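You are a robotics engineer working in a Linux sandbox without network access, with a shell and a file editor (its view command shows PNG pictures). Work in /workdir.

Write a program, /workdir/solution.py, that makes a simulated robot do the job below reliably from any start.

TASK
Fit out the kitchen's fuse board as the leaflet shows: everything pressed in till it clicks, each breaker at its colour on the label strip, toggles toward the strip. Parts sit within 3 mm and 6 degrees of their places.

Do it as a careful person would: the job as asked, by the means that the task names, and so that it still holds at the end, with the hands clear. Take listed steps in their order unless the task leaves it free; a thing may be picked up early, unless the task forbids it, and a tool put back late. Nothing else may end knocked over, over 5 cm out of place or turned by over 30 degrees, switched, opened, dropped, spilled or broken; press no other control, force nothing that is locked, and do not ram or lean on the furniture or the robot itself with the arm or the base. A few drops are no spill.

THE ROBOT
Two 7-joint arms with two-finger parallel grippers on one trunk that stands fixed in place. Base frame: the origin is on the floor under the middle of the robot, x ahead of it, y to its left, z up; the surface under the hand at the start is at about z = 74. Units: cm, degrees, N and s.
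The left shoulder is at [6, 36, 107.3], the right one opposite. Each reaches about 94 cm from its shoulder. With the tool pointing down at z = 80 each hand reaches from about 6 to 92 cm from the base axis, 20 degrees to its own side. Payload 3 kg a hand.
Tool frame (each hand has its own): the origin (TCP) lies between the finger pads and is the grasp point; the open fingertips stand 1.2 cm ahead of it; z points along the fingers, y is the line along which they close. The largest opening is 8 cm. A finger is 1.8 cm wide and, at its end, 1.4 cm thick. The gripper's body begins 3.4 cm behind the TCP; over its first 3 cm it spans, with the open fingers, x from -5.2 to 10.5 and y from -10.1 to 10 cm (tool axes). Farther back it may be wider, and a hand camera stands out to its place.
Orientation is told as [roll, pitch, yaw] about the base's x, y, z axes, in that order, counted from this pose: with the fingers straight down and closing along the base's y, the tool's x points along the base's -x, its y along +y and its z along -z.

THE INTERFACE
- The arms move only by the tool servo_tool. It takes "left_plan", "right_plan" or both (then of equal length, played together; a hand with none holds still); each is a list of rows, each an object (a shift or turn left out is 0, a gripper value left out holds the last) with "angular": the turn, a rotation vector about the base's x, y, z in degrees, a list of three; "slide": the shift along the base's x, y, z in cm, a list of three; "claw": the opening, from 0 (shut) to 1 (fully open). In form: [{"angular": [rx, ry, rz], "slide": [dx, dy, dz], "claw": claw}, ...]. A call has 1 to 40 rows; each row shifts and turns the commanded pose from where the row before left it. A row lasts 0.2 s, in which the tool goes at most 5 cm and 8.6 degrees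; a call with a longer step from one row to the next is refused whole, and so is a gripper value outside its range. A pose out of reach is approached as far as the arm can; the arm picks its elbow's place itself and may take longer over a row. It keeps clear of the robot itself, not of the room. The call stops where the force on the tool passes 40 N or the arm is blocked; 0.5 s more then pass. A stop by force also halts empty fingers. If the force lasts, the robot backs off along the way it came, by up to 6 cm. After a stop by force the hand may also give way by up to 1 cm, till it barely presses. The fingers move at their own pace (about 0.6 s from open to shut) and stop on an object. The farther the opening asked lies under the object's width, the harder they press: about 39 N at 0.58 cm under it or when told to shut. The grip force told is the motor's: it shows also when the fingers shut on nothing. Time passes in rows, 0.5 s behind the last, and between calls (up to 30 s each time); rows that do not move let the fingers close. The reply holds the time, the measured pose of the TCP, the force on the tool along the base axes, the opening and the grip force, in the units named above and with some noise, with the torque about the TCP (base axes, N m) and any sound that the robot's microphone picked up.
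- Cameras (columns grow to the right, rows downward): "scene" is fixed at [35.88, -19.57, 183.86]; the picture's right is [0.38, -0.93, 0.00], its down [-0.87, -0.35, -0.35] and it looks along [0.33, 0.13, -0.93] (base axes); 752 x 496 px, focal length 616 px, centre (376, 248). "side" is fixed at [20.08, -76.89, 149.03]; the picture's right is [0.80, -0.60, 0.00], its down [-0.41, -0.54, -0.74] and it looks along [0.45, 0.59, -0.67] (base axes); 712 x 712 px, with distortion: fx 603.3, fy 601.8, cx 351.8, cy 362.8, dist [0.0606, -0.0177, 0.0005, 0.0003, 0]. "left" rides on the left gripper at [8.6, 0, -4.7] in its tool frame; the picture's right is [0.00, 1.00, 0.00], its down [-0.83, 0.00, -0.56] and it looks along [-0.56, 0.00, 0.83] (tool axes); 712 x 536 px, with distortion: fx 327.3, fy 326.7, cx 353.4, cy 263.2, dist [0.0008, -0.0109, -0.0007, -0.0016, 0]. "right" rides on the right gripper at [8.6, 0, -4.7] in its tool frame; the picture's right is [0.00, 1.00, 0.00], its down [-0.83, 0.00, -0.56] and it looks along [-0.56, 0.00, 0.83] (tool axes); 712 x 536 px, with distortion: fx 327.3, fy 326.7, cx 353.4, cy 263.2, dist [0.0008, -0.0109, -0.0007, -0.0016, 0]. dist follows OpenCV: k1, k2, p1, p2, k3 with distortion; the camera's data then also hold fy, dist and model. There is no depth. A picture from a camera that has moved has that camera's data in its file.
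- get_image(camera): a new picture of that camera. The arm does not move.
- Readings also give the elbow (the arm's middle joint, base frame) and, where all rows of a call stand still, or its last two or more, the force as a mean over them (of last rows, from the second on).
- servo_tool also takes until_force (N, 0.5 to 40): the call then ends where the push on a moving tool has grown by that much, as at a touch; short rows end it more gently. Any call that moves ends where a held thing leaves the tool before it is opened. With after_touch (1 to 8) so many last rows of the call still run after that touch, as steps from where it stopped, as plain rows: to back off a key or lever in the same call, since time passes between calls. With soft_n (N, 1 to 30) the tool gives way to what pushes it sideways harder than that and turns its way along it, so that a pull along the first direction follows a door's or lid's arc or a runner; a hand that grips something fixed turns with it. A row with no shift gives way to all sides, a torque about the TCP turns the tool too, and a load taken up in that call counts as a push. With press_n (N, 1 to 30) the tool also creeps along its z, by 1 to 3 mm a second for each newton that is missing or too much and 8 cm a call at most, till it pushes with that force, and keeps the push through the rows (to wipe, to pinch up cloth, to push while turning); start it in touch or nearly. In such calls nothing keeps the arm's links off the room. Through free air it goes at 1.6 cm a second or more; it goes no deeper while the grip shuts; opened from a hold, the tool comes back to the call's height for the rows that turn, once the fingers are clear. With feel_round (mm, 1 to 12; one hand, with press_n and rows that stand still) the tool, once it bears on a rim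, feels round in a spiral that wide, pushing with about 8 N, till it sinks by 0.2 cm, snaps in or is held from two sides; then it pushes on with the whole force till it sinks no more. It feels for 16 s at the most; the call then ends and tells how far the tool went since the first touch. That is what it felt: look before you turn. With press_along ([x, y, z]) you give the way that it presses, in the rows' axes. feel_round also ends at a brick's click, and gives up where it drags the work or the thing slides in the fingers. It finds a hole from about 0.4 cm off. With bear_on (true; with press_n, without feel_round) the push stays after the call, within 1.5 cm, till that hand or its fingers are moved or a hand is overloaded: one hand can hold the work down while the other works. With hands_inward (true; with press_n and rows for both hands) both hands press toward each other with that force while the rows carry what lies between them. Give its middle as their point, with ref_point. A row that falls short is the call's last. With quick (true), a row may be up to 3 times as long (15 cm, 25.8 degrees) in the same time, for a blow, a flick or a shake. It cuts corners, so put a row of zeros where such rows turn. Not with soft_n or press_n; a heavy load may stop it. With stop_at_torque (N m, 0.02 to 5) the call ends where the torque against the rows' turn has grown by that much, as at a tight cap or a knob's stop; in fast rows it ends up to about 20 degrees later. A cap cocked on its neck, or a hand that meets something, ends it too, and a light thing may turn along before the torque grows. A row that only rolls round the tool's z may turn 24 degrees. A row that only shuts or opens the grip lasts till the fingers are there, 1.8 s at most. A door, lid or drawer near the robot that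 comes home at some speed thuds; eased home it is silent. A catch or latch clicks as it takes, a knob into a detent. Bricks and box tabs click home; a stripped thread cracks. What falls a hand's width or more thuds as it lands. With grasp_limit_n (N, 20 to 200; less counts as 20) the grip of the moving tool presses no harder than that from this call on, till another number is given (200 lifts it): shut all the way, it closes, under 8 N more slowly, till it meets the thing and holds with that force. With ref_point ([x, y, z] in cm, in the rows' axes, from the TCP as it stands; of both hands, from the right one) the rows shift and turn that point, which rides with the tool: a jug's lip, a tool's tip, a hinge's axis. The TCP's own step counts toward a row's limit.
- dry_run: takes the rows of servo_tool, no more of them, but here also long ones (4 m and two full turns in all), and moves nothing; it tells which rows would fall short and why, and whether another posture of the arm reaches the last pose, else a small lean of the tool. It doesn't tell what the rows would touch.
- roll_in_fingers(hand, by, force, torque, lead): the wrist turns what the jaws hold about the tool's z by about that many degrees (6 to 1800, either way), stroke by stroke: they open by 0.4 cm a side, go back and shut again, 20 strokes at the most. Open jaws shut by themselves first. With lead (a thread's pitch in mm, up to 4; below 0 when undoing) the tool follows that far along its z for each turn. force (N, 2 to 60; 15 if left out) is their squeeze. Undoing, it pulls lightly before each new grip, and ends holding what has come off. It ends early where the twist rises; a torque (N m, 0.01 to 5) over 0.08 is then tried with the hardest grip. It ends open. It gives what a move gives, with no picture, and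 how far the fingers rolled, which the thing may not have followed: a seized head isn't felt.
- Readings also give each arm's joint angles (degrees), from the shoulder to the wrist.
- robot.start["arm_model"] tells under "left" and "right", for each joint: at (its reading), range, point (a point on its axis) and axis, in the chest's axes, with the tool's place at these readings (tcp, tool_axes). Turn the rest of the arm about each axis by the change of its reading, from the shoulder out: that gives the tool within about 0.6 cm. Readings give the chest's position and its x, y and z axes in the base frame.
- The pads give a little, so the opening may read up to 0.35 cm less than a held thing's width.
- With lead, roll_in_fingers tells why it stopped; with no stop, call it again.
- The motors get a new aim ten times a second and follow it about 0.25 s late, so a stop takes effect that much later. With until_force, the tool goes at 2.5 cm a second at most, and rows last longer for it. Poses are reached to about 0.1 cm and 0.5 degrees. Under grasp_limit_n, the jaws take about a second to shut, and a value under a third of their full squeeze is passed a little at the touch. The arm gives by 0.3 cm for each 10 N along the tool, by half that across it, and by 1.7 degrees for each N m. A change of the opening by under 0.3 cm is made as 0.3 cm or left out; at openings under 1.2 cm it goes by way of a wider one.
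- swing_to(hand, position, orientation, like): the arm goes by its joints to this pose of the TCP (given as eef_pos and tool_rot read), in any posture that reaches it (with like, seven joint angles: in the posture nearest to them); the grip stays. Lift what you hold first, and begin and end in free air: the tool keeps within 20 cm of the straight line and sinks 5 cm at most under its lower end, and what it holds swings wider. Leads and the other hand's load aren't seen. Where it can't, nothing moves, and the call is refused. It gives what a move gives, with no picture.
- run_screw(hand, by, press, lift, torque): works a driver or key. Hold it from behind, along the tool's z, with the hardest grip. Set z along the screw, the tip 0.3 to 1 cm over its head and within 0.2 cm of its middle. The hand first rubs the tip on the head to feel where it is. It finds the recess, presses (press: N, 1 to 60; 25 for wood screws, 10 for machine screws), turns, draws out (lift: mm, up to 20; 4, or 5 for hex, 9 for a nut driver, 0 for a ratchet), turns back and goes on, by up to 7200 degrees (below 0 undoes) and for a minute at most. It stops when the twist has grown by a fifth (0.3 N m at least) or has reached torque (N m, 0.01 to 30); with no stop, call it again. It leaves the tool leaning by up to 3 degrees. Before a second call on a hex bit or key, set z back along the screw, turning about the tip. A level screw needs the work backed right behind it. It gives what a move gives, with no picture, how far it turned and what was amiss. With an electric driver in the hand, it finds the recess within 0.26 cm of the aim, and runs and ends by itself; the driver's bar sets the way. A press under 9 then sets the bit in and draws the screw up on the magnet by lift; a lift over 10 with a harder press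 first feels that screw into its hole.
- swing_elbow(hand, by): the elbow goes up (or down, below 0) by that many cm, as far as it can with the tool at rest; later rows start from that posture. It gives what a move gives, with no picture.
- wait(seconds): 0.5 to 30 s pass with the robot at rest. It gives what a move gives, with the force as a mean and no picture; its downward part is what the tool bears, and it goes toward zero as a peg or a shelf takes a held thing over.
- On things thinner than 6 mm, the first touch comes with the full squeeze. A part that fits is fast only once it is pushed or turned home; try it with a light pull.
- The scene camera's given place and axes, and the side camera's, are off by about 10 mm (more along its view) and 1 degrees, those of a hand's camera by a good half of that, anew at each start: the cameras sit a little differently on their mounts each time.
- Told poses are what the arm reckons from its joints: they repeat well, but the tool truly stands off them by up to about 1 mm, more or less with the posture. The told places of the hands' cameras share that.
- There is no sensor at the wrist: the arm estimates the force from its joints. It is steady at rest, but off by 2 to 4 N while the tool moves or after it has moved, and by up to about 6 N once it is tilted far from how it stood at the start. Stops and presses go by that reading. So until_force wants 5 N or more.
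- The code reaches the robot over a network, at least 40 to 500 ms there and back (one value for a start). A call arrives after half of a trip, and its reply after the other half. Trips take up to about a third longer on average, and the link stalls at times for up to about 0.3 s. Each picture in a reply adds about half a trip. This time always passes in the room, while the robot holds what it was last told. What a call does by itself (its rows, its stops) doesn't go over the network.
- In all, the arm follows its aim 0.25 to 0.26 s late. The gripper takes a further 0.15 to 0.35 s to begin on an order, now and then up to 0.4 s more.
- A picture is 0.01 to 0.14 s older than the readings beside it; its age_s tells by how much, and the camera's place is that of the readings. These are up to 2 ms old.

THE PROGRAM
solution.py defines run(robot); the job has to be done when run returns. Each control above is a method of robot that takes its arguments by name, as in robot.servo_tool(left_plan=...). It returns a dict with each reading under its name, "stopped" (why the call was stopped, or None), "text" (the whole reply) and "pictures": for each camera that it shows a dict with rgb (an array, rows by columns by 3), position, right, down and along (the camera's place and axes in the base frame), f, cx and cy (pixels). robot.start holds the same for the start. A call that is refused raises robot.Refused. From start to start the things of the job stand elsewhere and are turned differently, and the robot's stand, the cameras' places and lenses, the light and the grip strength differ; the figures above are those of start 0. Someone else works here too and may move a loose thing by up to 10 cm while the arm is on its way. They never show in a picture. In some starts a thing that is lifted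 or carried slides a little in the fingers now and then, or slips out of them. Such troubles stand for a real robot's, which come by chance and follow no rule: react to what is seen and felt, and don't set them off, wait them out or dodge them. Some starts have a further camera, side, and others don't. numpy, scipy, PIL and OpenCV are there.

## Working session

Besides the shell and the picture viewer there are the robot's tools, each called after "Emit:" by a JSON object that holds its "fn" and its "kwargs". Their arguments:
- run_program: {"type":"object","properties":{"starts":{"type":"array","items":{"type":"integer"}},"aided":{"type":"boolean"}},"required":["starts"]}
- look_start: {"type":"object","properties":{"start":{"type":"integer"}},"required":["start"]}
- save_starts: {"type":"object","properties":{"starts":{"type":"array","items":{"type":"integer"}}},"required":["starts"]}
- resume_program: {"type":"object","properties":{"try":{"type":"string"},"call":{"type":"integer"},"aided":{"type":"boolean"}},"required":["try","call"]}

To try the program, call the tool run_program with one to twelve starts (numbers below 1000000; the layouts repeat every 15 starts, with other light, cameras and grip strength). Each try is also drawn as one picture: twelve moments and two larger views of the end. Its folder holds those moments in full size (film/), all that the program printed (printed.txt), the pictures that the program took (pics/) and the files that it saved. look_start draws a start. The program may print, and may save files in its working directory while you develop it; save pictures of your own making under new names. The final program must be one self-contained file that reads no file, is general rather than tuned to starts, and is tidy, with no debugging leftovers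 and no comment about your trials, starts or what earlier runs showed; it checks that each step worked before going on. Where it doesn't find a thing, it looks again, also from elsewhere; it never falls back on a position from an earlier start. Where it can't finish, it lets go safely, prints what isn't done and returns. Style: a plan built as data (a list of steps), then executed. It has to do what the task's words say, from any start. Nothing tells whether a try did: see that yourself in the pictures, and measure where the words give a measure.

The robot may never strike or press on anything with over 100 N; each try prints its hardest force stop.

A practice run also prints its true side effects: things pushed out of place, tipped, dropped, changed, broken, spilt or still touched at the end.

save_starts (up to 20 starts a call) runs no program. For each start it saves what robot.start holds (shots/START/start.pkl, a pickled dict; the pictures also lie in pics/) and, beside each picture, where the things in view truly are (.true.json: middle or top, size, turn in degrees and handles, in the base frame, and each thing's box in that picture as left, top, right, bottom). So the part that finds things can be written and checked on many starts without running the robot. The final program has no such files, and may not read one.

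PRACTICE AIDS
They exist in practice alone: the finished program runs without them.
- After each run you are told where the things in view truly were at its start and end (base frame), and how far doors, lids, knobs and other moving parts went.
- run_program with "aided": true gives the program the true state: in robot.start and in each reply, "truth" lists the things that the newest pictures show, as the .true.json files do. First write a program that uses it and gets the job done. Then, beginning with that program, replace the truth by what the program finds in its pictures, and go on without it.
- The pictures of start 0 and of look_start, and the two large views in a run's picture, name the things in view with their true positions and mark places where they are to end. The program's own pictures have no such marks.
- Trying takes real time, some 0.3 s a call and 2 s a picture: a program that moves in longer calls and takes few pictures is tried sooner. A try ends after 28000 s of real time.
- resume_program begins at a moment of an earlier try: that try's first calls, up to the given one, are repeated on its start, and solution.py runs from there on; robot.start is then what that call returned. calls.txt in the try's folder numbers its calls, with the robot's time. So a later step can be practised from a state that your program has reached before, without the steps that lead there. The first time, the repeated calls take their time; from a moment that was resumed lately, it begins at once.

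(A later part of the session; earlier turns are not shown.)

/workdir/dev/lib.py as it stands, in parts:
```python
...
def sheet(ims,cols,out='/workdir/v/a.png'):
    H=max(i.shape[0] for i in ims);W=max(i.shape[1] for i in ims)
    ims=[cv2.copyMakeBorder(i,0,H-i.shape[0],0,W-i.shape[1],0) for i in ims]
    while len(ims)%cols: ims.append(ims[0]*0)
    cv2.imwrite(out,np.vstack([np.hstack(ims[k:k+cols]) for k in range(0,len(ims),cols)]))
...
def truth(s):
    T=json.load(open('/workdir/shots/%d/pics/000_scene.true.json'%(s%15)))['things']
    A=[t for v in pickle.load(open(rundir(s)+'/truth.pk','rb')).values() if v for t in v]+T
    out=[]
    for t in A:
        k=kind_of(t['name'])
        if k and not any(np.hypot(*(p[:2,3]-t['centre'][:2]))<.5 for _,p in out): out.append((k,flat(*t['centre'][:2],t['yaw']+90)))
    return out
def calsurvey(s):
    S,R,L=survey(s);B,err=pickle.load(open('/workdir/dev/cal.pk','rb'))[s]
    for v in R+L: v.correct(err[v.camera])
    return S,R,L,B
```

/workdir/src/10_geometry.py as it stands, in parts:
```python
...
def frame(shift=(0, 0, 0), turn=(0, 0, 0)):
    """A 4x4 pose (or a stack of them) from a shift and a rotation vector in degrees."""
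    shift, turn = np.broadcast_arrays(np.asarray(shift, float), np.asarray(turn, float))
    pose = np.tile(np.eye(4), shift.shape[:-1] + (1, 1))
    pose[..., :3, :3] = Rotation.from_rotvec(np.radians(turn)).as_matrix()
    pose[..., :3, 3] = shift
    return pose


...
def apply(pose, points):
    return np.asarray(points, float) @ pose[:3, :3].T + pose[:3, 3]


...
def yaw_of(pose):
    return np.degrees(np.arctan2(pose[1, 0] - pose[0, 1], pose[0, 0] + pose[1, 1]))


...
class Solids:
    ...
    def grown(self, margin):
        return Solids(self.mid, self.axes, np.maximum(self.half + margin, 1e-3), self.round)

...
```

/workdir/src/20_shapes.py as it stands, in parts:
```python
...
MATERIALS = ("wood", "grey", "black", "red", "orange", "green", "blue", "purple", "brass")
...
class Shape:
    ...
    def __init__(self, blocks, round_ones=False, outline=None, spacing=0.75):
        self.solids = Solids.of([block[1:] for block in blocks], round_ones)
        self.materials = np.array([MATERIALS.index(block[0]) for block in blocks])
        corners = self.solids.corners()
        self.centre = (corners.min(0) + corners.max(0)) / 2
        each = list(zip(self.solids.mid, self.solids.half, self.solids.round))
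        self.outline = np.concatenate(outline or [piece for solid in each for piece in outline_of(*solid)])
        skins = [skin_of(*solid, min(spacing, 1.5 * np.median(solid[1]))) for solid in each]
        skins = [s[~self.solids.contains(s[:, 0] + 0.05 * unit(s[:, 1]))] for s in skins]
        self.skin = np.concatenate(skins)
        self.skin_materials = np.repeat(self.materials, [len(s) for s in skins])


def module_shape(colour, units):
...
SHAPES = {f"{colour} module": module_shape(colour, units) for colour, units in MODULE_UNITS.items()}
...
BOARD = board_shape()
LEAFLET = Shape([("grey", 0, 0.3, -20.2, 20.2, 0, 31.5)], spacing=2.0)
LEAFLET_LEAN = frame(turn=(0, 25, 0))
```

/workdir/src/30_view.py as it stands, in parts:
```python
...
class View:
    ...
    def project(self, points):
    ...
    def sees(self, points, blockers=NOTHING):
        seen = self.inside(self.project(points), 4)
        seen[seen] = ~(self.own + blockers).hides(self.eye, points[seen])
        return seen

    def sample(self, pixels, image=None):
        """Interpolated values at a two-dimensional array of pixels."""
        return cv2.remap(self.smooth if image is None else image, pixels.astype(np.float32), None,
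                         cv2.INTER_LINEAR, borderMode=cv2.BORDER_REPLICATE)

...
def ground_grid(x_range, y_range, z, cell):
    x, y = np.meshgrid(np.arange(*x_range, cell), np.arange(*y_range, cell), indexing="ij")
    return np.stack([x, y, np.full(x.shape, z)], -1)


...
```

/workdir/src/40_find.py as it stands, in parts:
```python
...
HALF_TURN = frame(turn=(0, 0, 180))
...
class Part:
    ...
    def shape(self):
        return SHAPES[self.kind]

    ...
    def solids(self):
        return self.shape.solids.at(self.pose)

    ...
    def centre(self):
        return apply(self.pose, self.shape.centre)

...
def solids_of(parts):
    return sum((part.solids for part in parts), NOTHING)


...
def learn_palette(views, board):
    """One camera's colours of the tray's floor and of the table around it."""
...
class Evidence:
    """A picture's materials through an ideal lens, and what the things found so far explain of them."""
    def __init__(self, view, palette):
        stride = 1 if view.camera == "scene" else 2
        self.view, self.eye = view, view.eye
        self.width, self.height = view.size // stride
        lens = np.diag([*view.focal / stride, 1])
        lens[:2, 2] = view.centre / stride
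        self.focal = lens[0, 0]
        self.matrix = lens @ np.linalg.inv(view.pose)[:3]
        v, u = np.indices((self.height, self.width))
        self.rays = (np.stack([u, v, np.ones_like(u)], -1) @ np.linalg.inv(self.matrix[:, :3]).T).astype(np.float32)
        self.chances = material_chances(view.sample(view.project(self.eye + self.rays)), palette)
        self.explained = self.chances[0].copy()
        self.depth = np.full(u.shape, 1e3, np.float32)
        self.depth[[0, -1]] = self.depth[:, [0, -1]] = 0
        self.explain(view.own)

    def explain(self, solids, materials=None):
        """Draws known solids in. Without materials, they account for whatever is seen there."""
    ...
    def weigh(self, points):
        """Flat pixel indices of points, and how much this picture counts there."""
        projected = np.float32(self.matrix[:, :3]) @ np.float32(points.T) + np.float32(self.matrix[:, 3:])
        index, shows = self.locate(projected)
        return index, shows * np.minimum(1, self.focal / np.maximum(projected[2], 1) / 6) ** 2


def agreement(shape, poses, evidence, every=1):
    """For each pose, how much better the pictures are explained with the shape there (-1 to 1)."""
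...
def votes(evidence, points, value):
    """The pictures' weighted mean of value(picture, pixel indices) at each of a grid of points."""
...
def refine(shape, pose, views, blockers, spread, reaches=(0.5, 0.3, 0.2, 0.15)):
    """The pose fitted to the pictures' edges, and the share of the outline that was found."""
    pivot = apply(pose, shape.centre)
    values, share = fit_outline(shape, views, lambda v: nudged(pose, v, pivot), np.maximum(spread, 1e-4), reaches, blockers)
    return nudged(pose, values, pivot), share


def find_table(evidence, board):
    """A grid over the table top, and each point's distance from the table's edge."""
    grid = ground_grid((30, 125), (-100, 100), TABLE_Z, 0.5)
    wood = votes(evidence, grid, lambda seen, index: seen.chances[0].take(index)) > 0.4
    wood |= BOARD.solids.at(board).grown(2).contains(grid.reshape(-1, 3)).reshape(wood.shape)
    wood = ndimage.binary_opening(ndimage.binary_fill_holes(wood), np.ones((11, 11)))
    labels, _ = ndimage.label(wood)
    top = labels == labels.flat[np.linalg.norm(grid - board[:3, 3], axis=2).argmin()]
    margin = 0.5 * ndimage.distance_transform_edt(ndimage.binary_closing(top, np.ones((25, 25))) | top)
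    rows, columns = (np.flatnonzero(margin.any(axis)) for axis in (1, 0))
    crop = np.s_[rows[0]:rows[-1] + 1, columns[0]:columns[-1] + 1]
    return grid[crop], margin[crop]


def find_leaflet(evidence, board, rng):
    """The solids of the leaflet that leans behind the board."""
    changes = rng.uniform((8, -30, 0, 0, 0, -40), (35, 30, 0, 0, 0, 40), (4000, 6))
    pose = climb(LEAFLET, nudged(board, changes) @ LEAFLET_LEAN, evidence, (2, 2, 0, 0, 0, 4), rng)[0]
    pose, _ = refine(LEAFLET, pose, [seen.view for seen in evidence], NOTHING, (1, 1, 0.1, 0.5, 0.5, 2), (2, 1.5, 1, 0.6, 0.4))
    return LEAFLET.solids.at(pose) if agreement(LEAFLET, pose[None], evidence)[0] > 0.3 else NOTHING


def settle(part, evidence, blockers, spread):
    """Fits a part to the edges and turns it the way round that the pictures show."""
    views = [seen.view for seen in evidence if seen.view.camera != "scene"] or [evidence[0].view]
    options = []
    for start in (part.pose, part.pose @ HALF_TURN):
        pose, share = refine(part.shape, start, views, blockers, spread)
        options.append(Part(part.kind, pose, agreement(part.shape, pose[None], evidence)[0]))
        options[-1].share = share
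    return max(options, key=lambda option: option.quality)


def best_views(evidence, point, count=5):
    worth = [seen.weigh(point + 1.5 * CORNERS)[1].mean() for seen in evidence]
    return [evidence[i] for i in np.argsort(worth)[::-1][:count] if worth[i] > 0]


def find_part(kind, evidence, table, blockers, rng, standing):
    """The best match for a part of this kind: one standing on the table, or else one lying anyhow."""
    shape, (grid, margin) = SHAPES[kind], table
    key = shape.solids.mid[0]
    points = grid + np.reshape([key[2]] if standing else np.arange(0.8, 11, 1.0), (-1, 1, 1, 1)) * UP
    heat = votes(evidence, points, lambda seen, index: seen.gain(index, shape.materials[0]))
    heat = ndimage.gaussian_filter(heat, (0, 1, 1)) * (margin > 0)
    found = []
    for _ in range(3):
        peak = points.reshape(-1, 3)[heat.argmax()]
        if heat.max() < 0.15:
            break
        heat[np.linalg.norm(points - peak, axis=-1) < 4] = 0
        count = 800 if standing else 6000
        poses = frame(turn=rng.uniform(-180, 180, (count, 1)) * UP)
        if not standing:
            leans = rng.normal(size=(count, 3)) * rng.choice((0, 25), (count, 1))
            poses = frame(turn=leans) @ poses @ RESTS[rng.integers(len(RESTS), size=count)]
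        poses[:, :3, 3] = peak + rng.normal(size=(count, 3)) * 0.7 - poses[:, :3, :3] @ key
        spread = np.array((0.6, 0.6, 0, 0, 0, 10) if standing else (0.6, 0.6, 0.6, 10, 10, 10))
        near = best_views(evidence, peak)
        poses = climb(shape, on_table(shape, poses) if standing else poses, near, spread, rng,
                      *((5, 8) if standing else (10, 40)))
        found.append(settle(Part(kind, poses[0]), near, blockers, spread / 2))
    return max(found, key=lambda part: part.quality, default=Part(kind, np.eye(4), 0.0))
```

View /workdir/v/a.png

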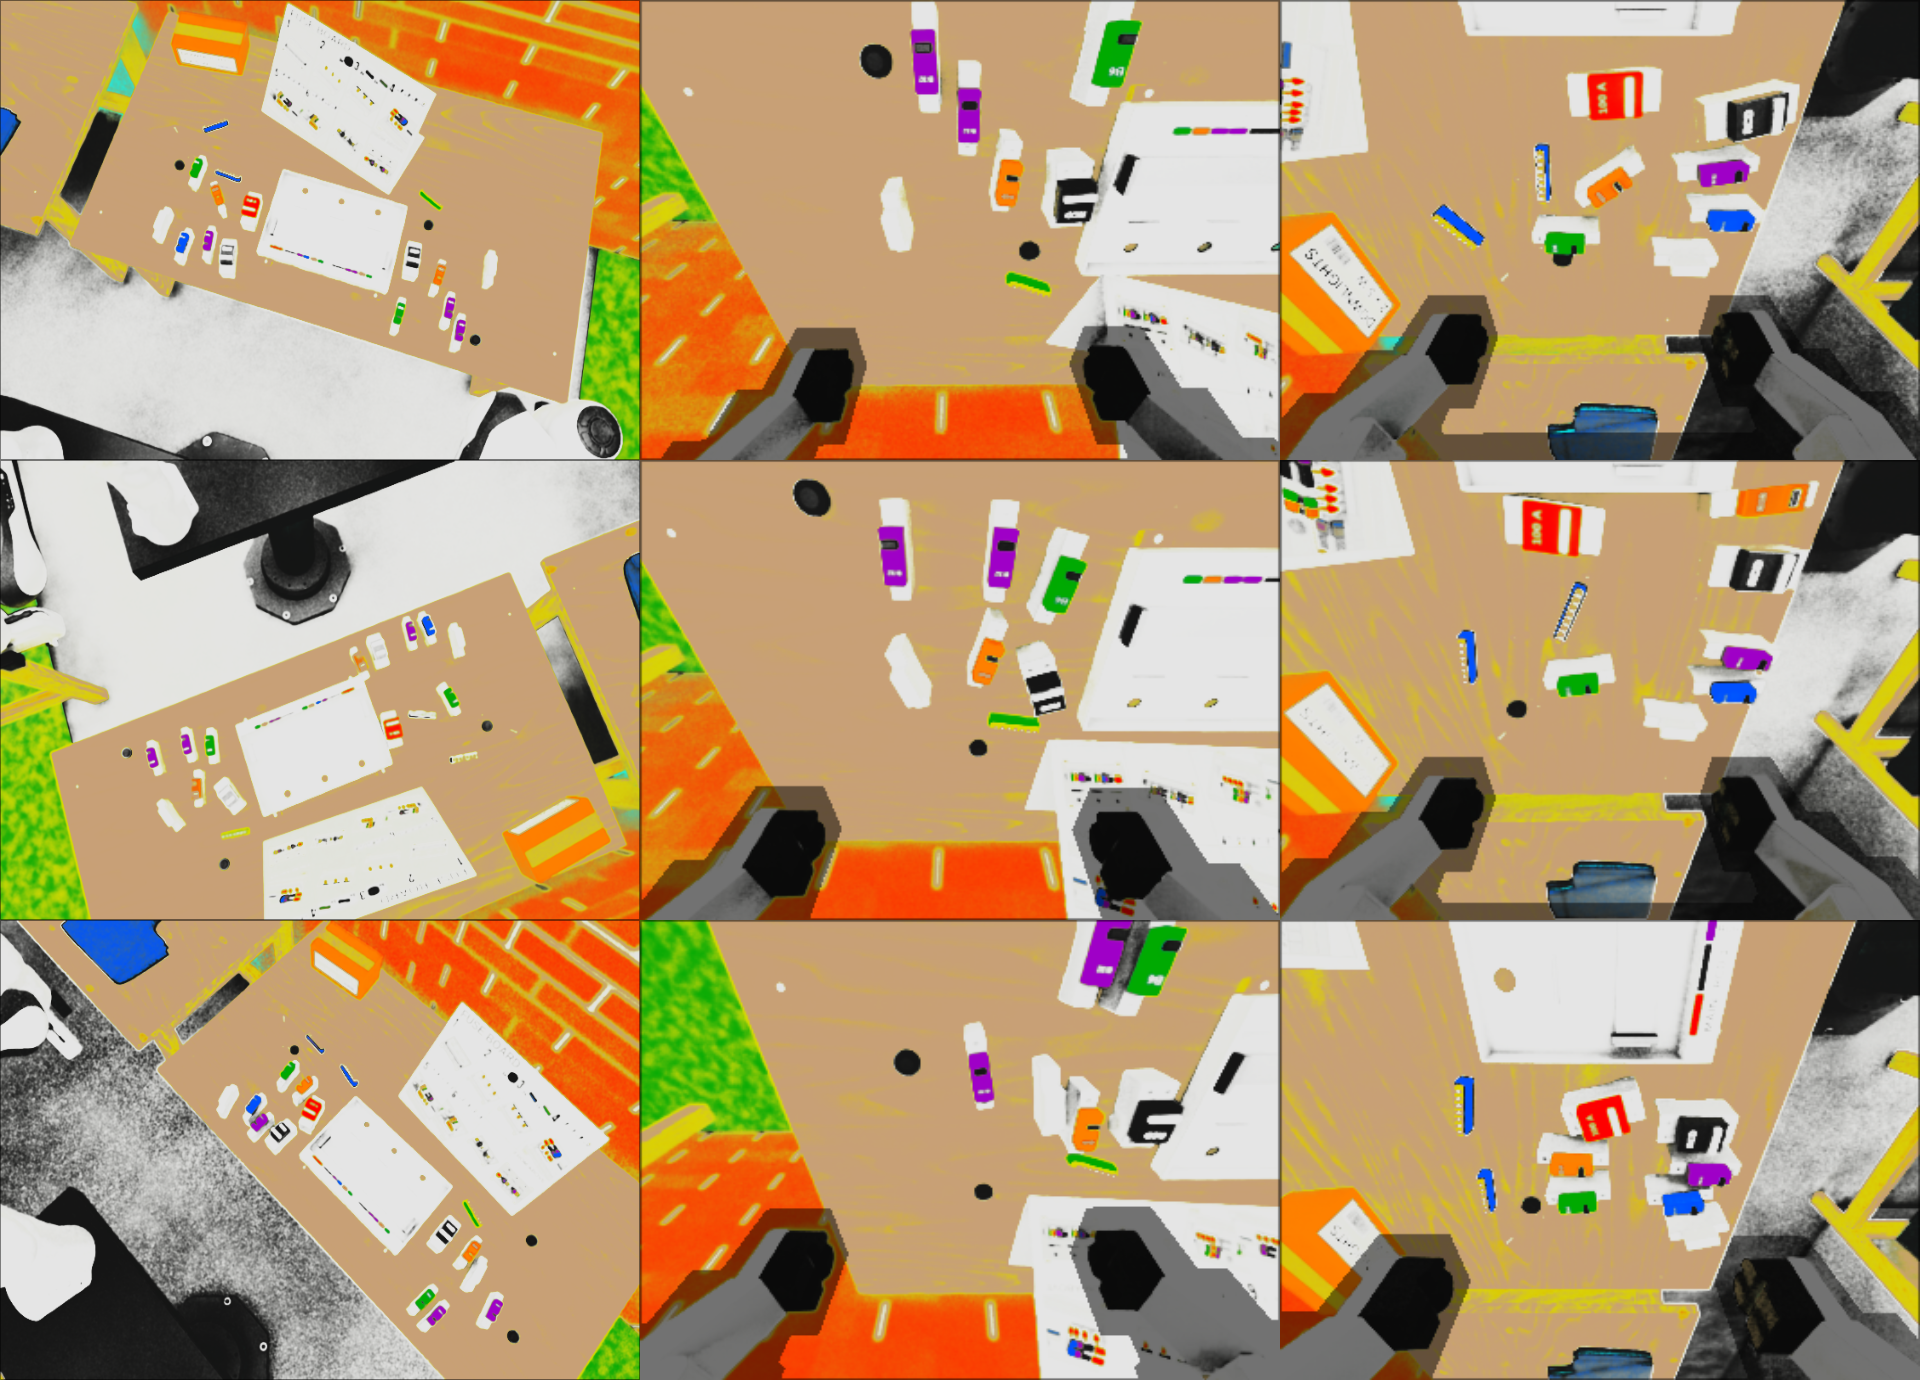

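```bash
cd /workdir/src && python3 - <<'E'
s=open('10_geometry.py').read()
s=s.replace("pose[..., :3, :3] = Rotation.from_rotvec(np.radians(turn)).as_matrix()","pose[..., :3, :3] = Rotation.from_rotvec(np.radians(turn).reshape(-1, 3)).as_matrix().reshape(turn.shape + (3,))")
open('10_geometry.py','w').write(s)
E
cd ../dev; python3 t_find.py $(seq 30 43)
```

```text
30 t 1.9 10.9 [[103.374  -9.264  88.445]] [[0.471 0.022 0.882]] ghost [0.2 0.3 0.  0.2 0.5 0.2 0.7 0.  0.4 0.7]
    | red 0.76/0.70 | pur 0.82/0.79 | pur 0.76/0.77 | pur 0.76/0.77 | blu 0.80/0.83 | ora 0.72/0.69 BAD 0.15 179.9 | ora 0.71/0.78 | gre 0.84/0.82 | gre 0.78/0.71 | bla 0.84/0.78 | bla 0.72/0.69 | whi 0.92/0.72 | whi 0.90/0.82 | gre 0.44/0.75 | blu 0.32/0.80 | blu 0.36/0.38 | gro 0.81/0.89 | gro 0.75/0.70 | gro 0.75/0.04
31 t 2.1 9.4 [[100.624 -11.525  88.686]] [[ 0.414 -0.061  0.908]] ghost [0.2 0.5 0.  0.3 0.6 0.4 0.7 0.  0.3 0.5]
    | red 0.66/0.80 | pur 0.82/0.83 | pur 0.79/0.84 | pur 0.67/0.73 | blu 0.76/0.86 | ora 0.71/0.83 | ora 0.67/0.83 | gre 0.88/0.78 | gre 0.66/0.72 | bla 0.80/0.77 | bla 0.75/0.77 | whi 0.96/0.73 | whi 0.90/0.83 | gre 0.45/0.70 | blu 0.45/0.42 | blu 0.28/0.72 | gro 0.75/0.91 | gro 0.77/0.95 | gro 0.73/0.81
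32 t 1.7 10.8 [[101.912 -10.094  88.621]] [[ 0.399 -0.125  0.908]] ghost [0.1 0.5 0.  0.  0.5 0.4 0.7 0.4 0.2 0.7]
    | red 0.79/0.59 | pur 0.77/0.78 | pur 0.77/0.83 | pur 0.75/0.74 | blu 0.76/0.79 | ora 0.70/0.75 | ora 0.65/0.80 | gre 0.84/0.77 | gre 0.81/0.75 | bla 0.78/0.72 | bla 0.77/0.65 | whi 0.92/0.84 | whi 0.88/0.76 | gre 0.50/0.72 | blu 0.48/0.69 | blu 0.20/0.65 | gro 0.75/0.69 | gro 0.74/0.83 | gro 0.70/0.73
33 t 4.6 11.8 [[100.777  -7.293  88.521]] [[ 0.466 -0.051  0.883]] ghost [0.1 0.4 0.  0.2 0.6 0.1 0.8 0.3 0.2 0.5]
    | red 0.64/0.58 | pur 0.70/0.66 | pur 0.65/0.69 | pur 0.64/0.70 | blu 0.55/0.70 | ora 0.62/0.36 | ora 0.60/0.60 | gre 0.76/0.73 | gre 0.62/0.62 | bla 0.80/0.73 | bla 0.67/0.66 | whi 0.92/0.75 | whi 0.85/0.71 | gre 0.28/0.62 | blu 0.21/0.56 BAD 0.31 -0.5 | blu 0.22/0.57 BAD 0.31 -0.5 | gro 0.62/0.81 | gro 0.59/0.76 BAD 0.33 0.0 | gro 0.60/0.84
34 t 2.1 10.9 [[96.539 -8.301 88.492]] [[0.429 0.009 0.903]] ghost [0.2 0.2 0.  0.2 0.5 0.1 0.8 0.  0.3 0.5]
    | red 0.83/0.70 | pur 0.77/0.80 | pur 0.77/0.80 | pur 0.71/0.71 | blu 0.73/0.80 | ora 0.76/0.85 | ora 0.72/0.79 | gre 0.86/0.71 | gre 0.85/0.85 | bla 0.79/0.79 | bla 0.68/0.68 | whi 0.95/0.88 | whi 0.85/0.83 | gre 0.35/0.70 | blu 0.32/0.41 BAD 0.48 0.8 | blu 0.34/0.43 | gro 0.73/0.89 | gro 0.73/0.95 | gro 0.55/0.94
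35 t 2.1 11.9 [[100.927 -20.083  88.7  ]] [[0.415 0.036 0.909]] ghost [0.2 0.5 0.  0.3 0.5 0.3 0.7 0.2 0.3 0.7]
    | red 0.81/0.75 | pur 0.77/0.78 | pur 0.75/0.73 | pur 0.70/0.73 | blu 0.77/0.81 | ora 0.79/0.81 | ora 0.66/0.82 | gre 0.88/0.84 | gre 0.66/0.83 | bla 0.81/0.74 | bla 0.78/0.80 | whi 0.95/0.84 | whi 0.91/0.77 | gre 0.35/0.76 | blu 0.36/0.73 | blu 0.41/0.40 | gro 0.84/0.84 | gro 0.79/0.86 | gro 0.79/0.86
36 t 2.1 10.7 [[ 99.623 -16.829  88.533]] [[ 0.46  -0.029  0.888]] ghost [0.1 0.2 0.  0.1 0.6 0.1 0.8 0.4 0.2 0.9]
    | red 0.68/0.80 | pur 0.76/0.77 | pur 0.69/0.80 | pur 0.00/0.00 | blu 0.12/0.27 | ora 0.68/0.76 | ora 0.72/0.67 | gre 0.87/0.82 | gre 0.80/0.74 | bla 0.75/0.76 | bla 0.49/0.16 BAD 11.44 92.0 | whi 0.90/0.80 | whi 0.84/0.76 | gre 0.42/0.73 | blu 0.20/0.66 | blu 0.20/0.65 | gro 0.70/0.78 | gro 0.67/0.69 | gro 0.63/0.79
37 t 4.5 12.5 [[101.082 -15.86   88.675]] [[0.407 0.064 0.911]] ghost [0.1 0.5 0.  0.  0.6 0.2 0.7 0.  0.1 0.4]
    | red 0.79/0.77 | pur 0.78/0.77 | pur 0.75/0.78 | pur 0.64/0.76 | blu 0.68/0.83 | ora 0.72/0.85 | ora 0.64/0.70 BAD 0.04 -179.6 | gre 0.82/0.84 | gre 0.75/0.72 | bla 0.76/0.77 | bla 0.61/0.69 | whi 0.86/0.75 | whi 0.83/0.77 | gre 0.33/0.72 | blu 0.36/0.76 | blu 0.08/0.64 | gro 0.73/0.88 | gro 0.66/0.69 | gro 0.57/0.75
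38 t 1.9 12.6 [[96.297 -8.908 88.681]] [[0.462 0.008 0.887]] ghost [0.1 0.6 0.  0.  0.6 0.1 0.8 0.4 0.1 0.6]
    | red 0.74/0.77 | pur 0.73/0.76 | pur 0.73/0.69 | pur 0.68/0.75 | blu 0.65/0.83 | ora 0.67/0.83 | ora 0.61/0.73 | gre 0.83/0.80 | gre 0.80/0.80 | bla 0.76/0.75 | bla 0.75/0.72 | whi 0.85/0.08 | whi 0.84/0.08 | gre 0.39/0.25 | blu 0.12/0.74 | blu 0.12/0.74 | gro 0.62/0.80 | gro 0.70/0.53 | gro 0.59/0.49
39 t 4.5 11.1 [[101.501 -14.638  88.701]] [[0.406 0.053 0.912]] ghost [0.1 0.5 0.  0.  0.8 0.4 0.7 0.4 0.  0. ]
    | red 0.70/0.77 | pur 0.69/0.76 | pur 0.68/0.74 | pur 0.68/0.80 | blu 0.73/0.78 | ora 0.78/0.70 | ora 0.75/0.82 | gre 0.83/0.79 | gre 0.71/0.79 | bla 0.84/0.70 | bla 0.80/0.78 | whi 0.87/0.82 | whi 0.81/0.44 | gre 0.62/0.69 | blu 0.53/0.64 | blu 0.34/0.62 | gro 0.68/0.81 | gro 0.62/0.79 | gro 0.60/0.84
40 t 1.6 10.7 [[ 99.242 -19.982  88.385]] [[ 0.471 -0.091  0.877]] ghost [0.1 0.7 0.  0.1 0.7 0.3 0.7 0.  0.2 0.7]
    | red 0.71/0.82 | pur 0.80/0.77 | pur 0.79/0.86 | pur 0.78/0.80 | blu 0.79/0.85 | ora 0.78/0.86 | ora 0.76/0.82 | gre 0.87/0.88 | gre 0.80/0.85 | bla 0.85/0.79 | bla 0.72/0.73 | whi 0.95/0.82 | whi 0.86/0.86 | gre 0.42/0.73 | blu 0.18/0.81 | blu 0.18/0.81 | gro 0.83/0.93 | gro 0.81/0.90 | gro 0.78/0.83
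41 t 1.8 11.7 [[98.069 -7.186 88.763]] [[ 0.418 -0.041  0.907]] ghost [0.1 0.5 0.  0.1 0.6 0.  0.7 0.3 0.2 0.6]
    | red 0.81/0.72 | pur 0.80/0.75 | pur 0.77/0.72 | pur 0.74/0.78 | blu 0.74/0.82 | ora 0.75/0.79 | ora 0.72/0.85 | gre 0.86/0.87 | gre 0.80/0.75 | bla 0.83/0.71 | bla 0.77/0.77 | whi 0.91/0.85 | whi 0.91/0.78 | gre 0.28/0.74 | blu 0.25/0.71 | blu 0.23/0.71 | gro 0.74/0.80 | gro 0.75/0.88 | gro 0.75/0.88
42 t 4.7 11.6 [[ 99.835 -24.561  88.421]] [[ 0.444 -0.061  0.894]] ghost [0.1 0.5 0.  0.  0.5 0.2 0.7 0.3 0.2 0.5]
    | red 0.67/0.76 | pur 0.64/0.81 | pur 0.63/0.78 | pur 0.51/0.87 | blu 0.55/0.80 | ora 0.59/0.83 | ora 0.53/0.33 | gre 0.65/0.81 | gre 0.64/0.75 | bla 0.78/0.82 | bla 0.74/0.72 | whi 0.80/0.76 | whi 0.75/0.47 | gre 0.35/0.28 | blu 0.30/0.72 | blu 0.16/0.73 | gro 0.50/0.69 | gro 0.50/0.24 | gro 0.48/0.24
43 t 2.0 12.1 [[100.565 -20.113  88.756]] [[ 0.409 -0.044  0.912]] ghost [0.1 0.5 0.  0.2 0.5 0.1 0.8 0.4 0.3 0.7]
    | red 0.80/0.86 | pur 0.88/0.79 | pur 0.70/0.72 | pur 0.67/0.72 | blu 0.73/0.87 | ora 0.82/0.64 | ora 0.70/0.88 | gre 0.85/0.84 | gre 0.68/0.65 | bla 0.84/0.69 | bla 0.76/0.80 | whi 0.86/0.72 | whi 0.86/0.78 | gre 0.58/0.59 | blu 0.38/0.74 | blu 0.39/0.48 | gro 0.77/0.87 | gro 0.78/0.85 | gro 0.68/0.91
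```

View /workdir/v/a.png

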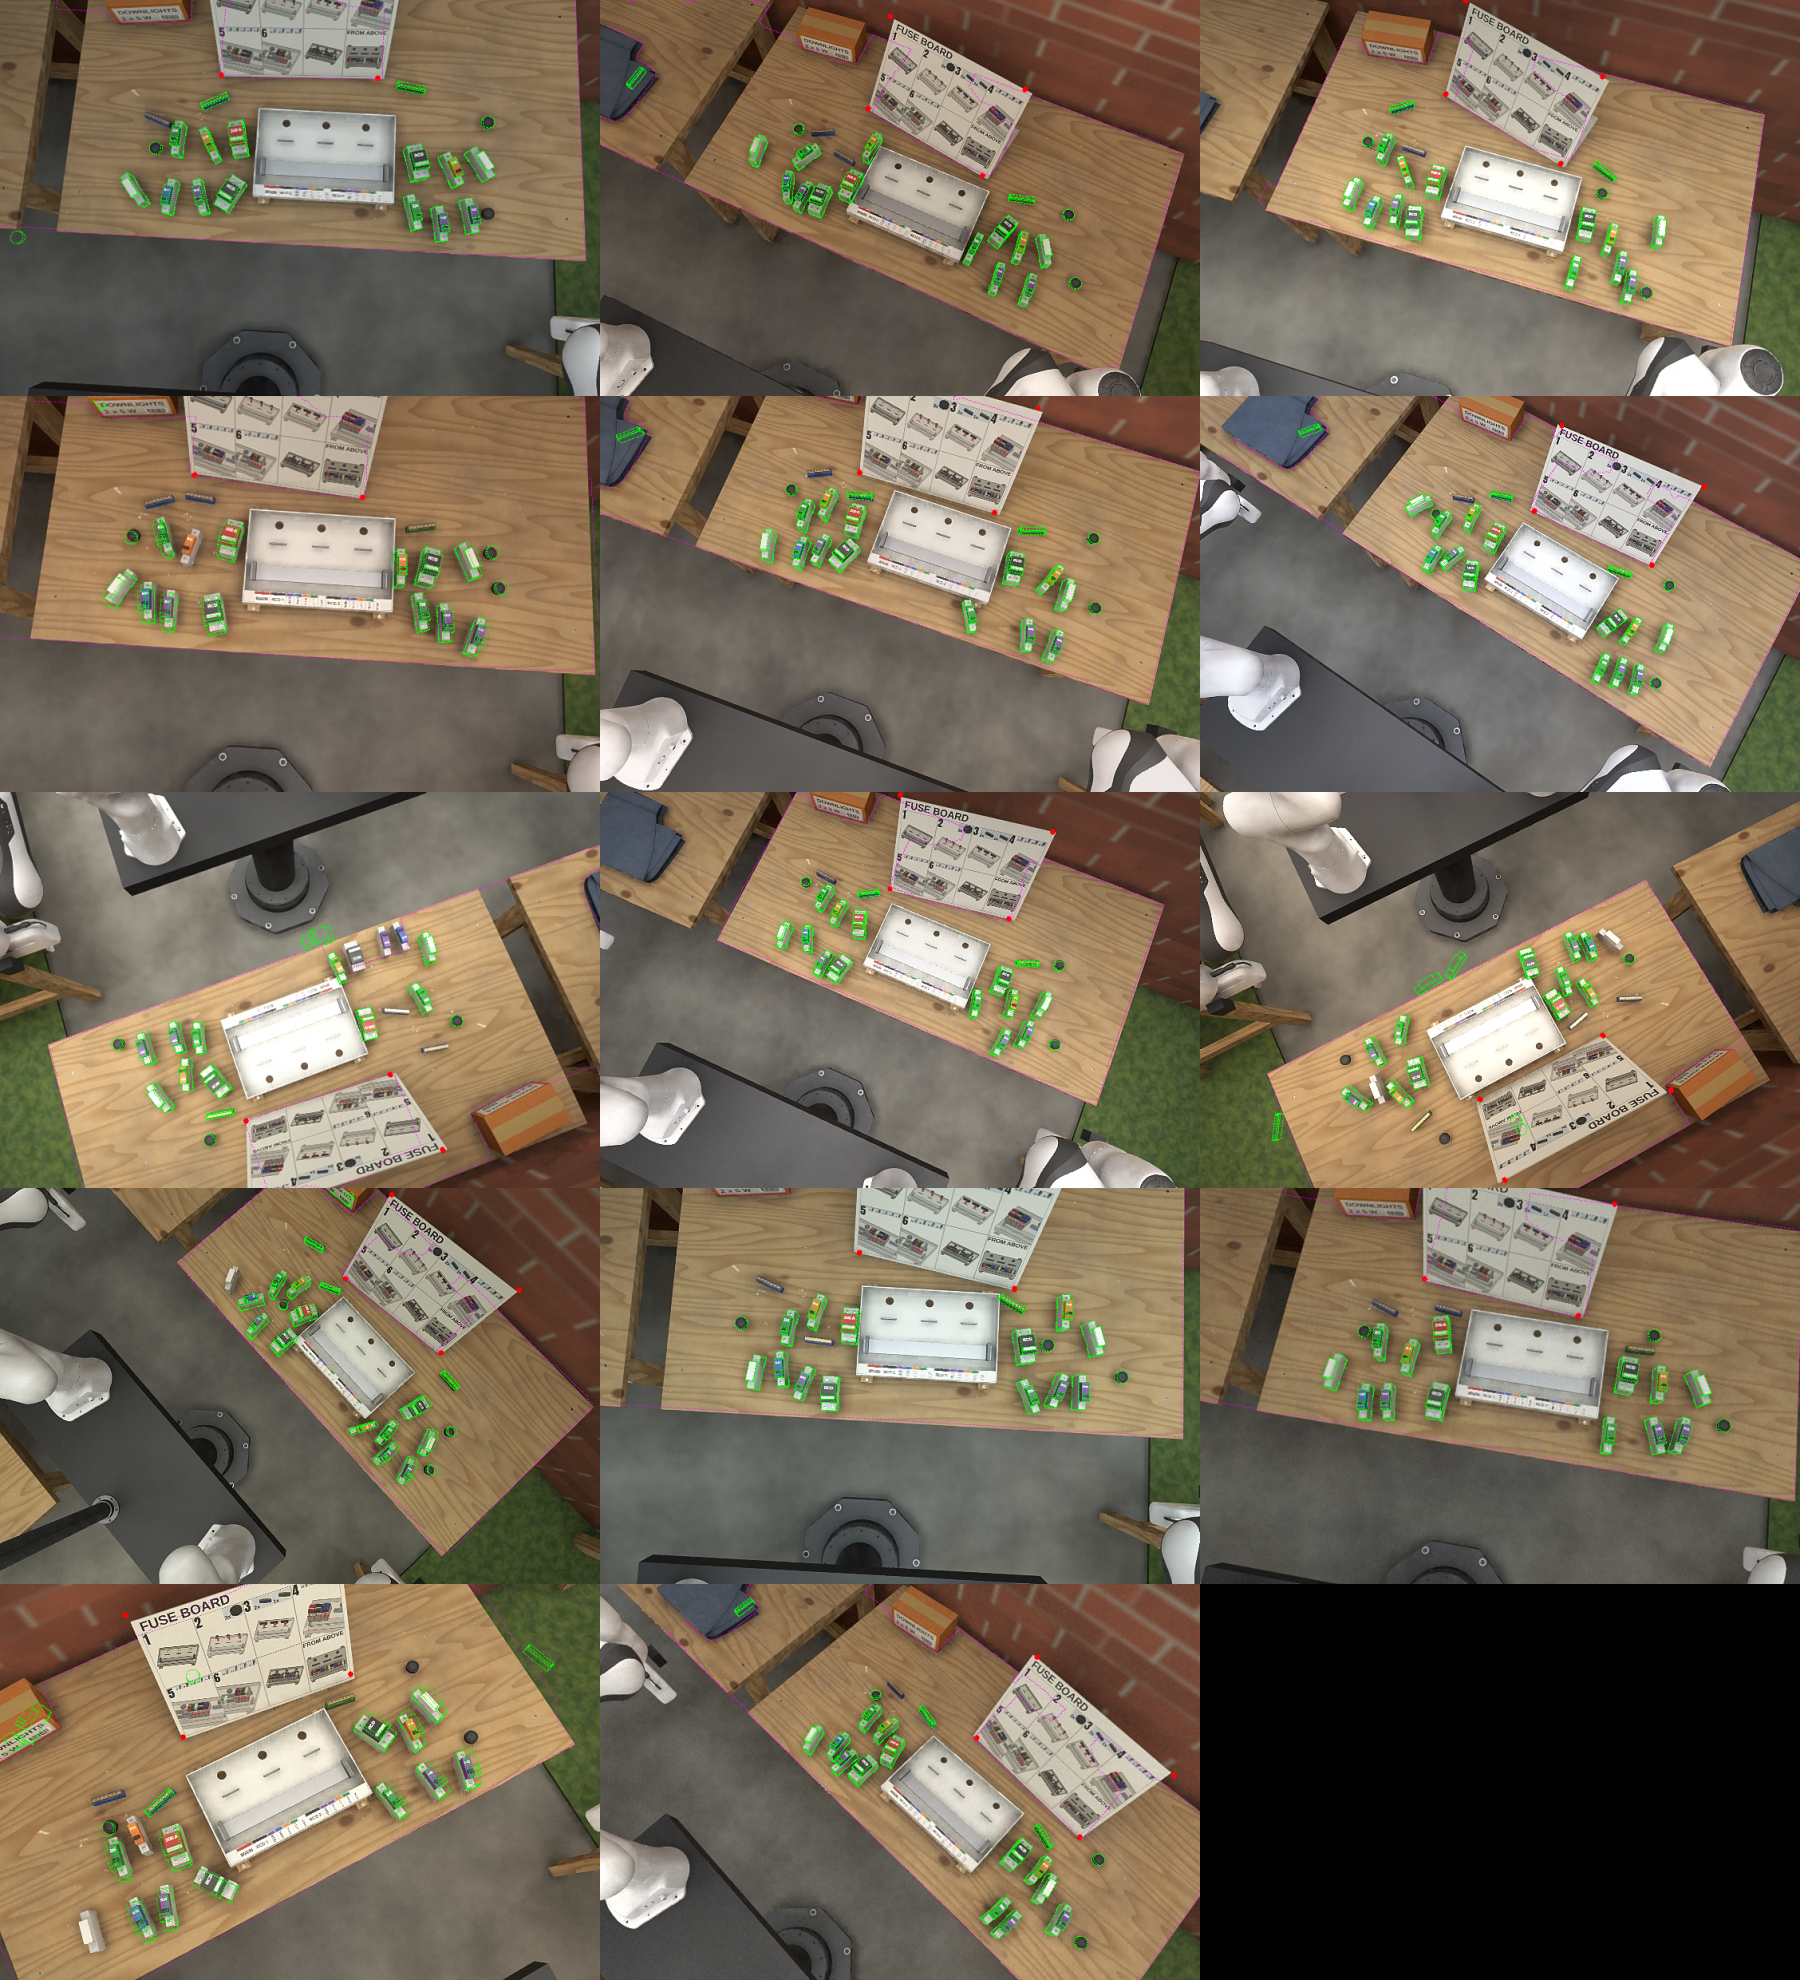

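```bash
cd /workdir/dev; cat > t_tab.py <<'E'
exec(open('/workdir/dev/lib.py').read())
rng=np.random.default_rng(0);ims=[]
for s in (30,31,36,38,42,43):
    S,R,L,B=calsurvey(s)
    pal={'right':learn_palette(R,B),'left':learn_palette(L,B)}
    E=[Evidence(v,pal[v.camera]) for v in R+L]
    for e in E: e.explain(BOARD.solids.at(B),BOARD.materials)
    leaf=find_leaflet(E,B,rng);print(leaf.mid,leaf.axes[:,:,2])
    for e in E: e.explain(leaf.grown(.5))
    grid = ground_grid((40, 125), (-95, 75), TABLE_Z, 0.5)
    w=votes(E, grid, lambda seen, index: seen.chances[0].take(index))
    c=sum(e.weigh(grid.reshape(-1,3))[1] for e in E).reshape(w.shape)
    ims+=[cv2.resize(cv2.cvtColor((np.clip(m,0,1)*255).astype(np.uint8)[::-1,::-1],8),None,fx=1.4,fy=1.4) for m in (w,c/4)]
sheet(ims,4)
E
python3 t_tab.py
```

```text
[[103.376  -9.248  88.413]] [[0.467 0.021 0.884]]
[[101.165 -11.538  88.431]] [[ 0.449 -0.065  0.891]]
[[ 99.86  -16.84   88.383]] [[ 0.472 -0.028  0.881]]
[[96.632 -8.933 88.594]] [[0.488 0.007 0.873]]
[[100.167 -24.249  88.277]] [[ 0.463 -0.061  0.884]]
[[101.449 -20.135  88.411]] [[ 0.473 -0.043  0.88 ]]
```

View /workdir/v/a.png

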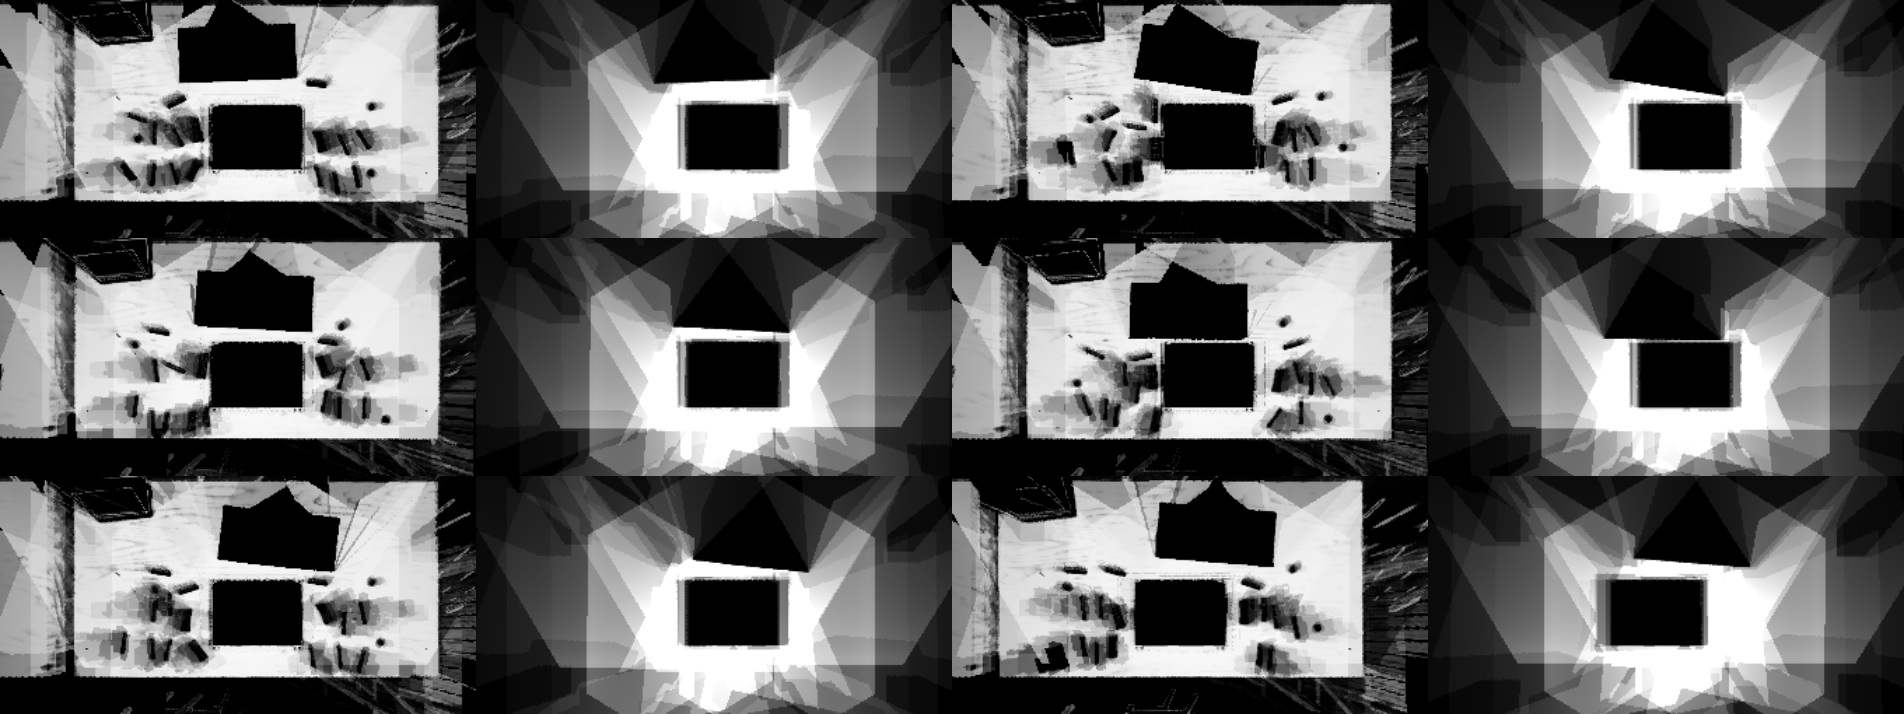

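```bash
cd /workdir/src && python3 - <<'E'
s=open('20_shapes.py').read()
s=s.replace("turn=(0, 25, 0)","turn=(0, 28, 0)")
s=s.replace("""        self.skin_materials = np.repeat(self.materials, [len(s) for s in skins])
""","""        self.skin_materials = np.repeat(self.materials, [len(s) for s in skins])
        self.skin[self.skin_materials == MATERIALS.index("brass"), 1] *= 0.3  # its screws make it a poor guide
""")
open('20_shapes.py','w').write(s)
s=open('40_find.py').read()
s=s.replace("""        stride = 1 if view.camera == "scene" else 2
""","").replace("view.size // stride","view.size // 2").replace("view.focal / stride","view.focal / 2").replace("view.centre / stride","view.centre / 2")
i=s.index('def find_table(');j=s.index('def find_leaflet(')
s=s[:i]+'''def find_table(evidence, board):
    """A grid over the table around the board, and each point's distance from the table's edge."""
    x, y = board[:2, 3]
    grid = ground_grid((x - 35, x + 28), (y - 64, y + 64), TABLE_Z, 0.5)
    wood = votes(evidence, grid, lambda seen, index: seen.chances[0].take(index)) > 0.5
    cells = np.argwhere(ndimage.binary_opening(wood, np.ones((9, 9))))[:, ::-1]
    top = cv2.fillConvexPoly(np.zeros(wood.shape, np.uint8), cv2.convexHull(cells.astype(np.int32)), 1)
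    return grid, 0.5 * ndimage.distance_transform_edt(top)


'''+s[j:]
i=s.index('def settle(');j=s.index('def best_views(')
s=s[:i]+'''def toggle_lead(part, views, blockers):
    """Above 0 if a module's toggle looks to be where its pose has it, below 0 if at the other end."""
    toggle = part.shape.solids[-1]
    marks = toggle.mid + np.outer(np.linspace(-0.6, 0.6, 5), toggle.half * (0, 1, 0))
    points = apply(part.pose, np.r_[marks, marks * (-1, 1, 1)])
    lead = 0.0
    for view in views:
        if view.sees(points, blockers + part.solids[:2]).all():
            here, opposite = np.log(view.sample(view.project(points).reshape(2, -1, 2)).max(2).mean(1))
            lead += (here - opposite) * 30 / np.linalg.norm(view.eye - points[0])
    return lead if MATERIALS[part.shape.materials[-1]] == "grey" else -lead


def settle(part, evidence, blockers, spread):
    """The part fitted to the edges, turned the way round that the pictures show, and rated."""
    views = [seen.view for seen in evidence]
    pose, share = refine(part.shape, part.pose, views, blockers, spread)
    if len(part.shape.materials) == 5:
        lead = toggle_lead(Part(part.kind, pose), views, blockers)
        pose, share = refine(part.shape, pose @ HALF_TURN if lead < 0 else pose, views, blockers, spread, (0.2, 0.15))
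    else: lead = 0
    p = Part(part.kind, pose, agreement(part.shape, pose[None], evidence)[0]); p.share = share; p.lead = lead; p.agree = p.quality; p.quality = max(p.quality, 0) * share
    return p


'''+s[j:]
s=s.replace("""    heat = ndimage.gaussian_filter(heat, (0, 1, 1)) * (margin > 0)
""","""    heat = (ndimage.gaussian_filter(heat, (0, 1, 1)) - ndimage.gaussian_filter(heat.clip(0), (0, 8, 8))) * (margin > 0)
""").replace("if heat.max() < 0.15:","if heat.max() < 0.05:")
open('40_find.py','w').write(s)
E
cat > ../dev/t_find.py <<'E'
exec(open('/workdir/dev/lib.py').read())
KIT=['red module']+['purple module']*3+['blue module']+['orange module']*2+['green module']*2+['black module']*2+['white module']*2+['green bar']+['blue bar']*2+['grommet']*3
rng=np.random.default_rng(0);ims=[];out={};st={};gh={}
for s in map(int,sys.argv[1:]):
    S,R,L,B=calsurvey(s);t=time.time()
    pal={'right':learn_palette(R,B),'left':learn_palette(L,B)}
    E=[Evidence(v,pal[v.camera]) for v in R+L]
    for e in E: e.explain(BOARD.solids.at(B),BOARD.materials)
    leaf=find_leaflet(E,B,rng)
    for e in E: e.explain(leaf.grown(.5))
    table=find_table(E,B);t1=time.time();parts=[];T=truth(s);o=[]
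    for k in KIT:
        p=find_part(k,E,table,BOARD.solids.at(B)+solids_of(parts).grown(.15),rng,True)
        if p.quality>.1:
            parts.append(p)
            for e in E: e.explain(p.solids,p.shape.materials)
            st.setdefault(k,[]).append((p.agree,p.share,abs(p.lead),p.quality))
    for k,P in T:
        d,a=min([(np.linalg.norm(P[:3,3]-p.pose[:3,3]),(yaw_of(p.pose)-yaw_of(P)+180)%360-180) for p in parts if p.kind==k]+[(99,0)])
        if k=='grommet': a=0
        if 'bar' in k or 'white' in k: a=(a+90)%180-90
        if d>.3 or abs(a)>2: o.append('%s BAD %.2f %.1f at %s'%(k,d,a,P[:2,3]))
    for k in SHAPES:
        p=find_part(k,E,table,NOTHING,rng,True)
        if p.quality>0: gh.setdefault(k,[]).append((round(p.quality,2),round(p.agree,2),round(p.share,2),s,*p.centre[:2].round()))
    print(s,'t %.1f %.1f'%(t1-t,time.time()-t1),len(parts),o)
    out[s]=([(p.kind,p.pose) for p in parts],vars(leaf),table)
for k,v in st.items(): print(k,'min',np.min(v,0),'med',np.median(v,0),'ghost',np.array(sorted(gh.get(k,[]))[-2:]).tolist())
if len(out)>10: pickle.dump(out,open('found.pk','wb'))
E
cd ../dev; python3 t_find.py $(seq 30 43)
```

```text
30 t 3.6 9.6 19 ['red module BAD 0.03 -179.6 at [78.1  4.5]']
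31 t 1.9 9.7 19 ['red module BAD 0.04 179.8 at [71.5  2.3]']
32 t 1.6 8.9 19 ['red module BAD 0.07 -179.4 at [73.6  4.6]']
33 t 1.4 9.5 19 ['grommet BAD 0.33 0.0 at [78.5 26.9]', 'red module BAD 0.19 -179.7 at [78.7  3.6]']
34 t 1.4 9.4 19 []
35 t 1.4 8.9 19 []
36 t 1.5 8.1 19 ['red module BAD 0.01 -179.7 at [78.6  2.6]']
37 t 1.4 8.9 19 ['blue bar BAD 0.42 -1.3 at [86.7 24.2]', 'red module BAD 0.08 -179.8 at [75.7  6.5]']
38 t 1.5 9.7 19 ['red module BAD 0.05 -179.3 at [74.8  3.1]']
39 t 1.5 8.7 19 ['red module BAD 0.14 179.9 at [72.6  4.4]']
40 t 2.1 9.4 19 []
41 t 2.0 9.8 19 ['red module BAD 0.02 179.7 at [78.8  5.9]']
42 t 1.7 8.8 19 ['red module BAD 0.09 -179.6 at [73.3  8. ]']
43 t 1.7 9.4 19 ['red module BAD 0.09 179.7 at [74.3 15.3]']
red module min [0.598 0.514 0.001 0.344] med [0.726 0.709 0.144 0.503] ghost [[0.009999999776482582, 0.10000000149011612, 0.05, 39.0, 97.0, -85.0], [0.029999999329447746, 0.1599999964237213, 0.16, 40.0, 99.0, -85.0]]
purple module min [0.543 0.607 2.224 0.395] med [0.724 0.747 3.457 0.54 ] ghost []
blue module min [0.639 0.666 3.381 0.45 ] med [0.718 0.81  3.821 0.584] ghost []
orange module min [0.606 0.601 3.973 0.364] med [0.73  0.784 5.133 0.568] ghost [[0.009999999776482582, 0.029999999329447746, 0.18, 37.0, 84.0, -85.0], [0.019999999552965164, 0.15000000596046448, 0.15, 40.0, 98.0, -84.0]]
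green module min [0.651 0.624 2.801 0.455] med [0.81  0.774 4.386 0.645] ghost [[0.09000000357627869, 0.25999999046325684, 0.35, 35.0, 58.0, -85.0], [0.1599999964237213, 0.5099999904632568, 0.32, 42.0, 50.0, -35.0]]
black module min [0.573 0.647 0.151 0.412] med [0.783 0.748 1.117 0.587] ghost [[0.25, 0.7400000095367432, 0.34, 42.0, 104.0, -7.0], [0.3199999928474426, 0.6299999952316284, 0.51, 37.0, 99.0, 2.0]]
white module min [0.718 0.675 0.    0.541] med [0.861 0.779 0.    0.663] ghost [[0.3799999952316284, 0.7900000214576721, 0.47, 31.0, 105.0, 7.0], [0.44999998807907104, 0.8600000143051147, 0.52, 37.0, 100.0, 4.0]]
green bar min [0.533 0.55  0.    0.388] med [0.696 0.719 0.    0.494] ghost [[0.029999999329447746, 0.18000000715255737, 0.17, 34.0, 50.0, -44.0]]
blue bar min [0.276 0.534 0.    0.203] med [0.611 0.717 0.    0.435] ghost []
grommet min [0.56  0.65  0.    0.447] med [0.756 0.821 0.    0.604] ghost [[0.36000001430511475, 0.7200000286102295, 0.5, 38.0, 98.0, -23.0], [0.36000001430511475, 0.949999988079071, 0.38, 32.0, 98.0, -24.0]]
```

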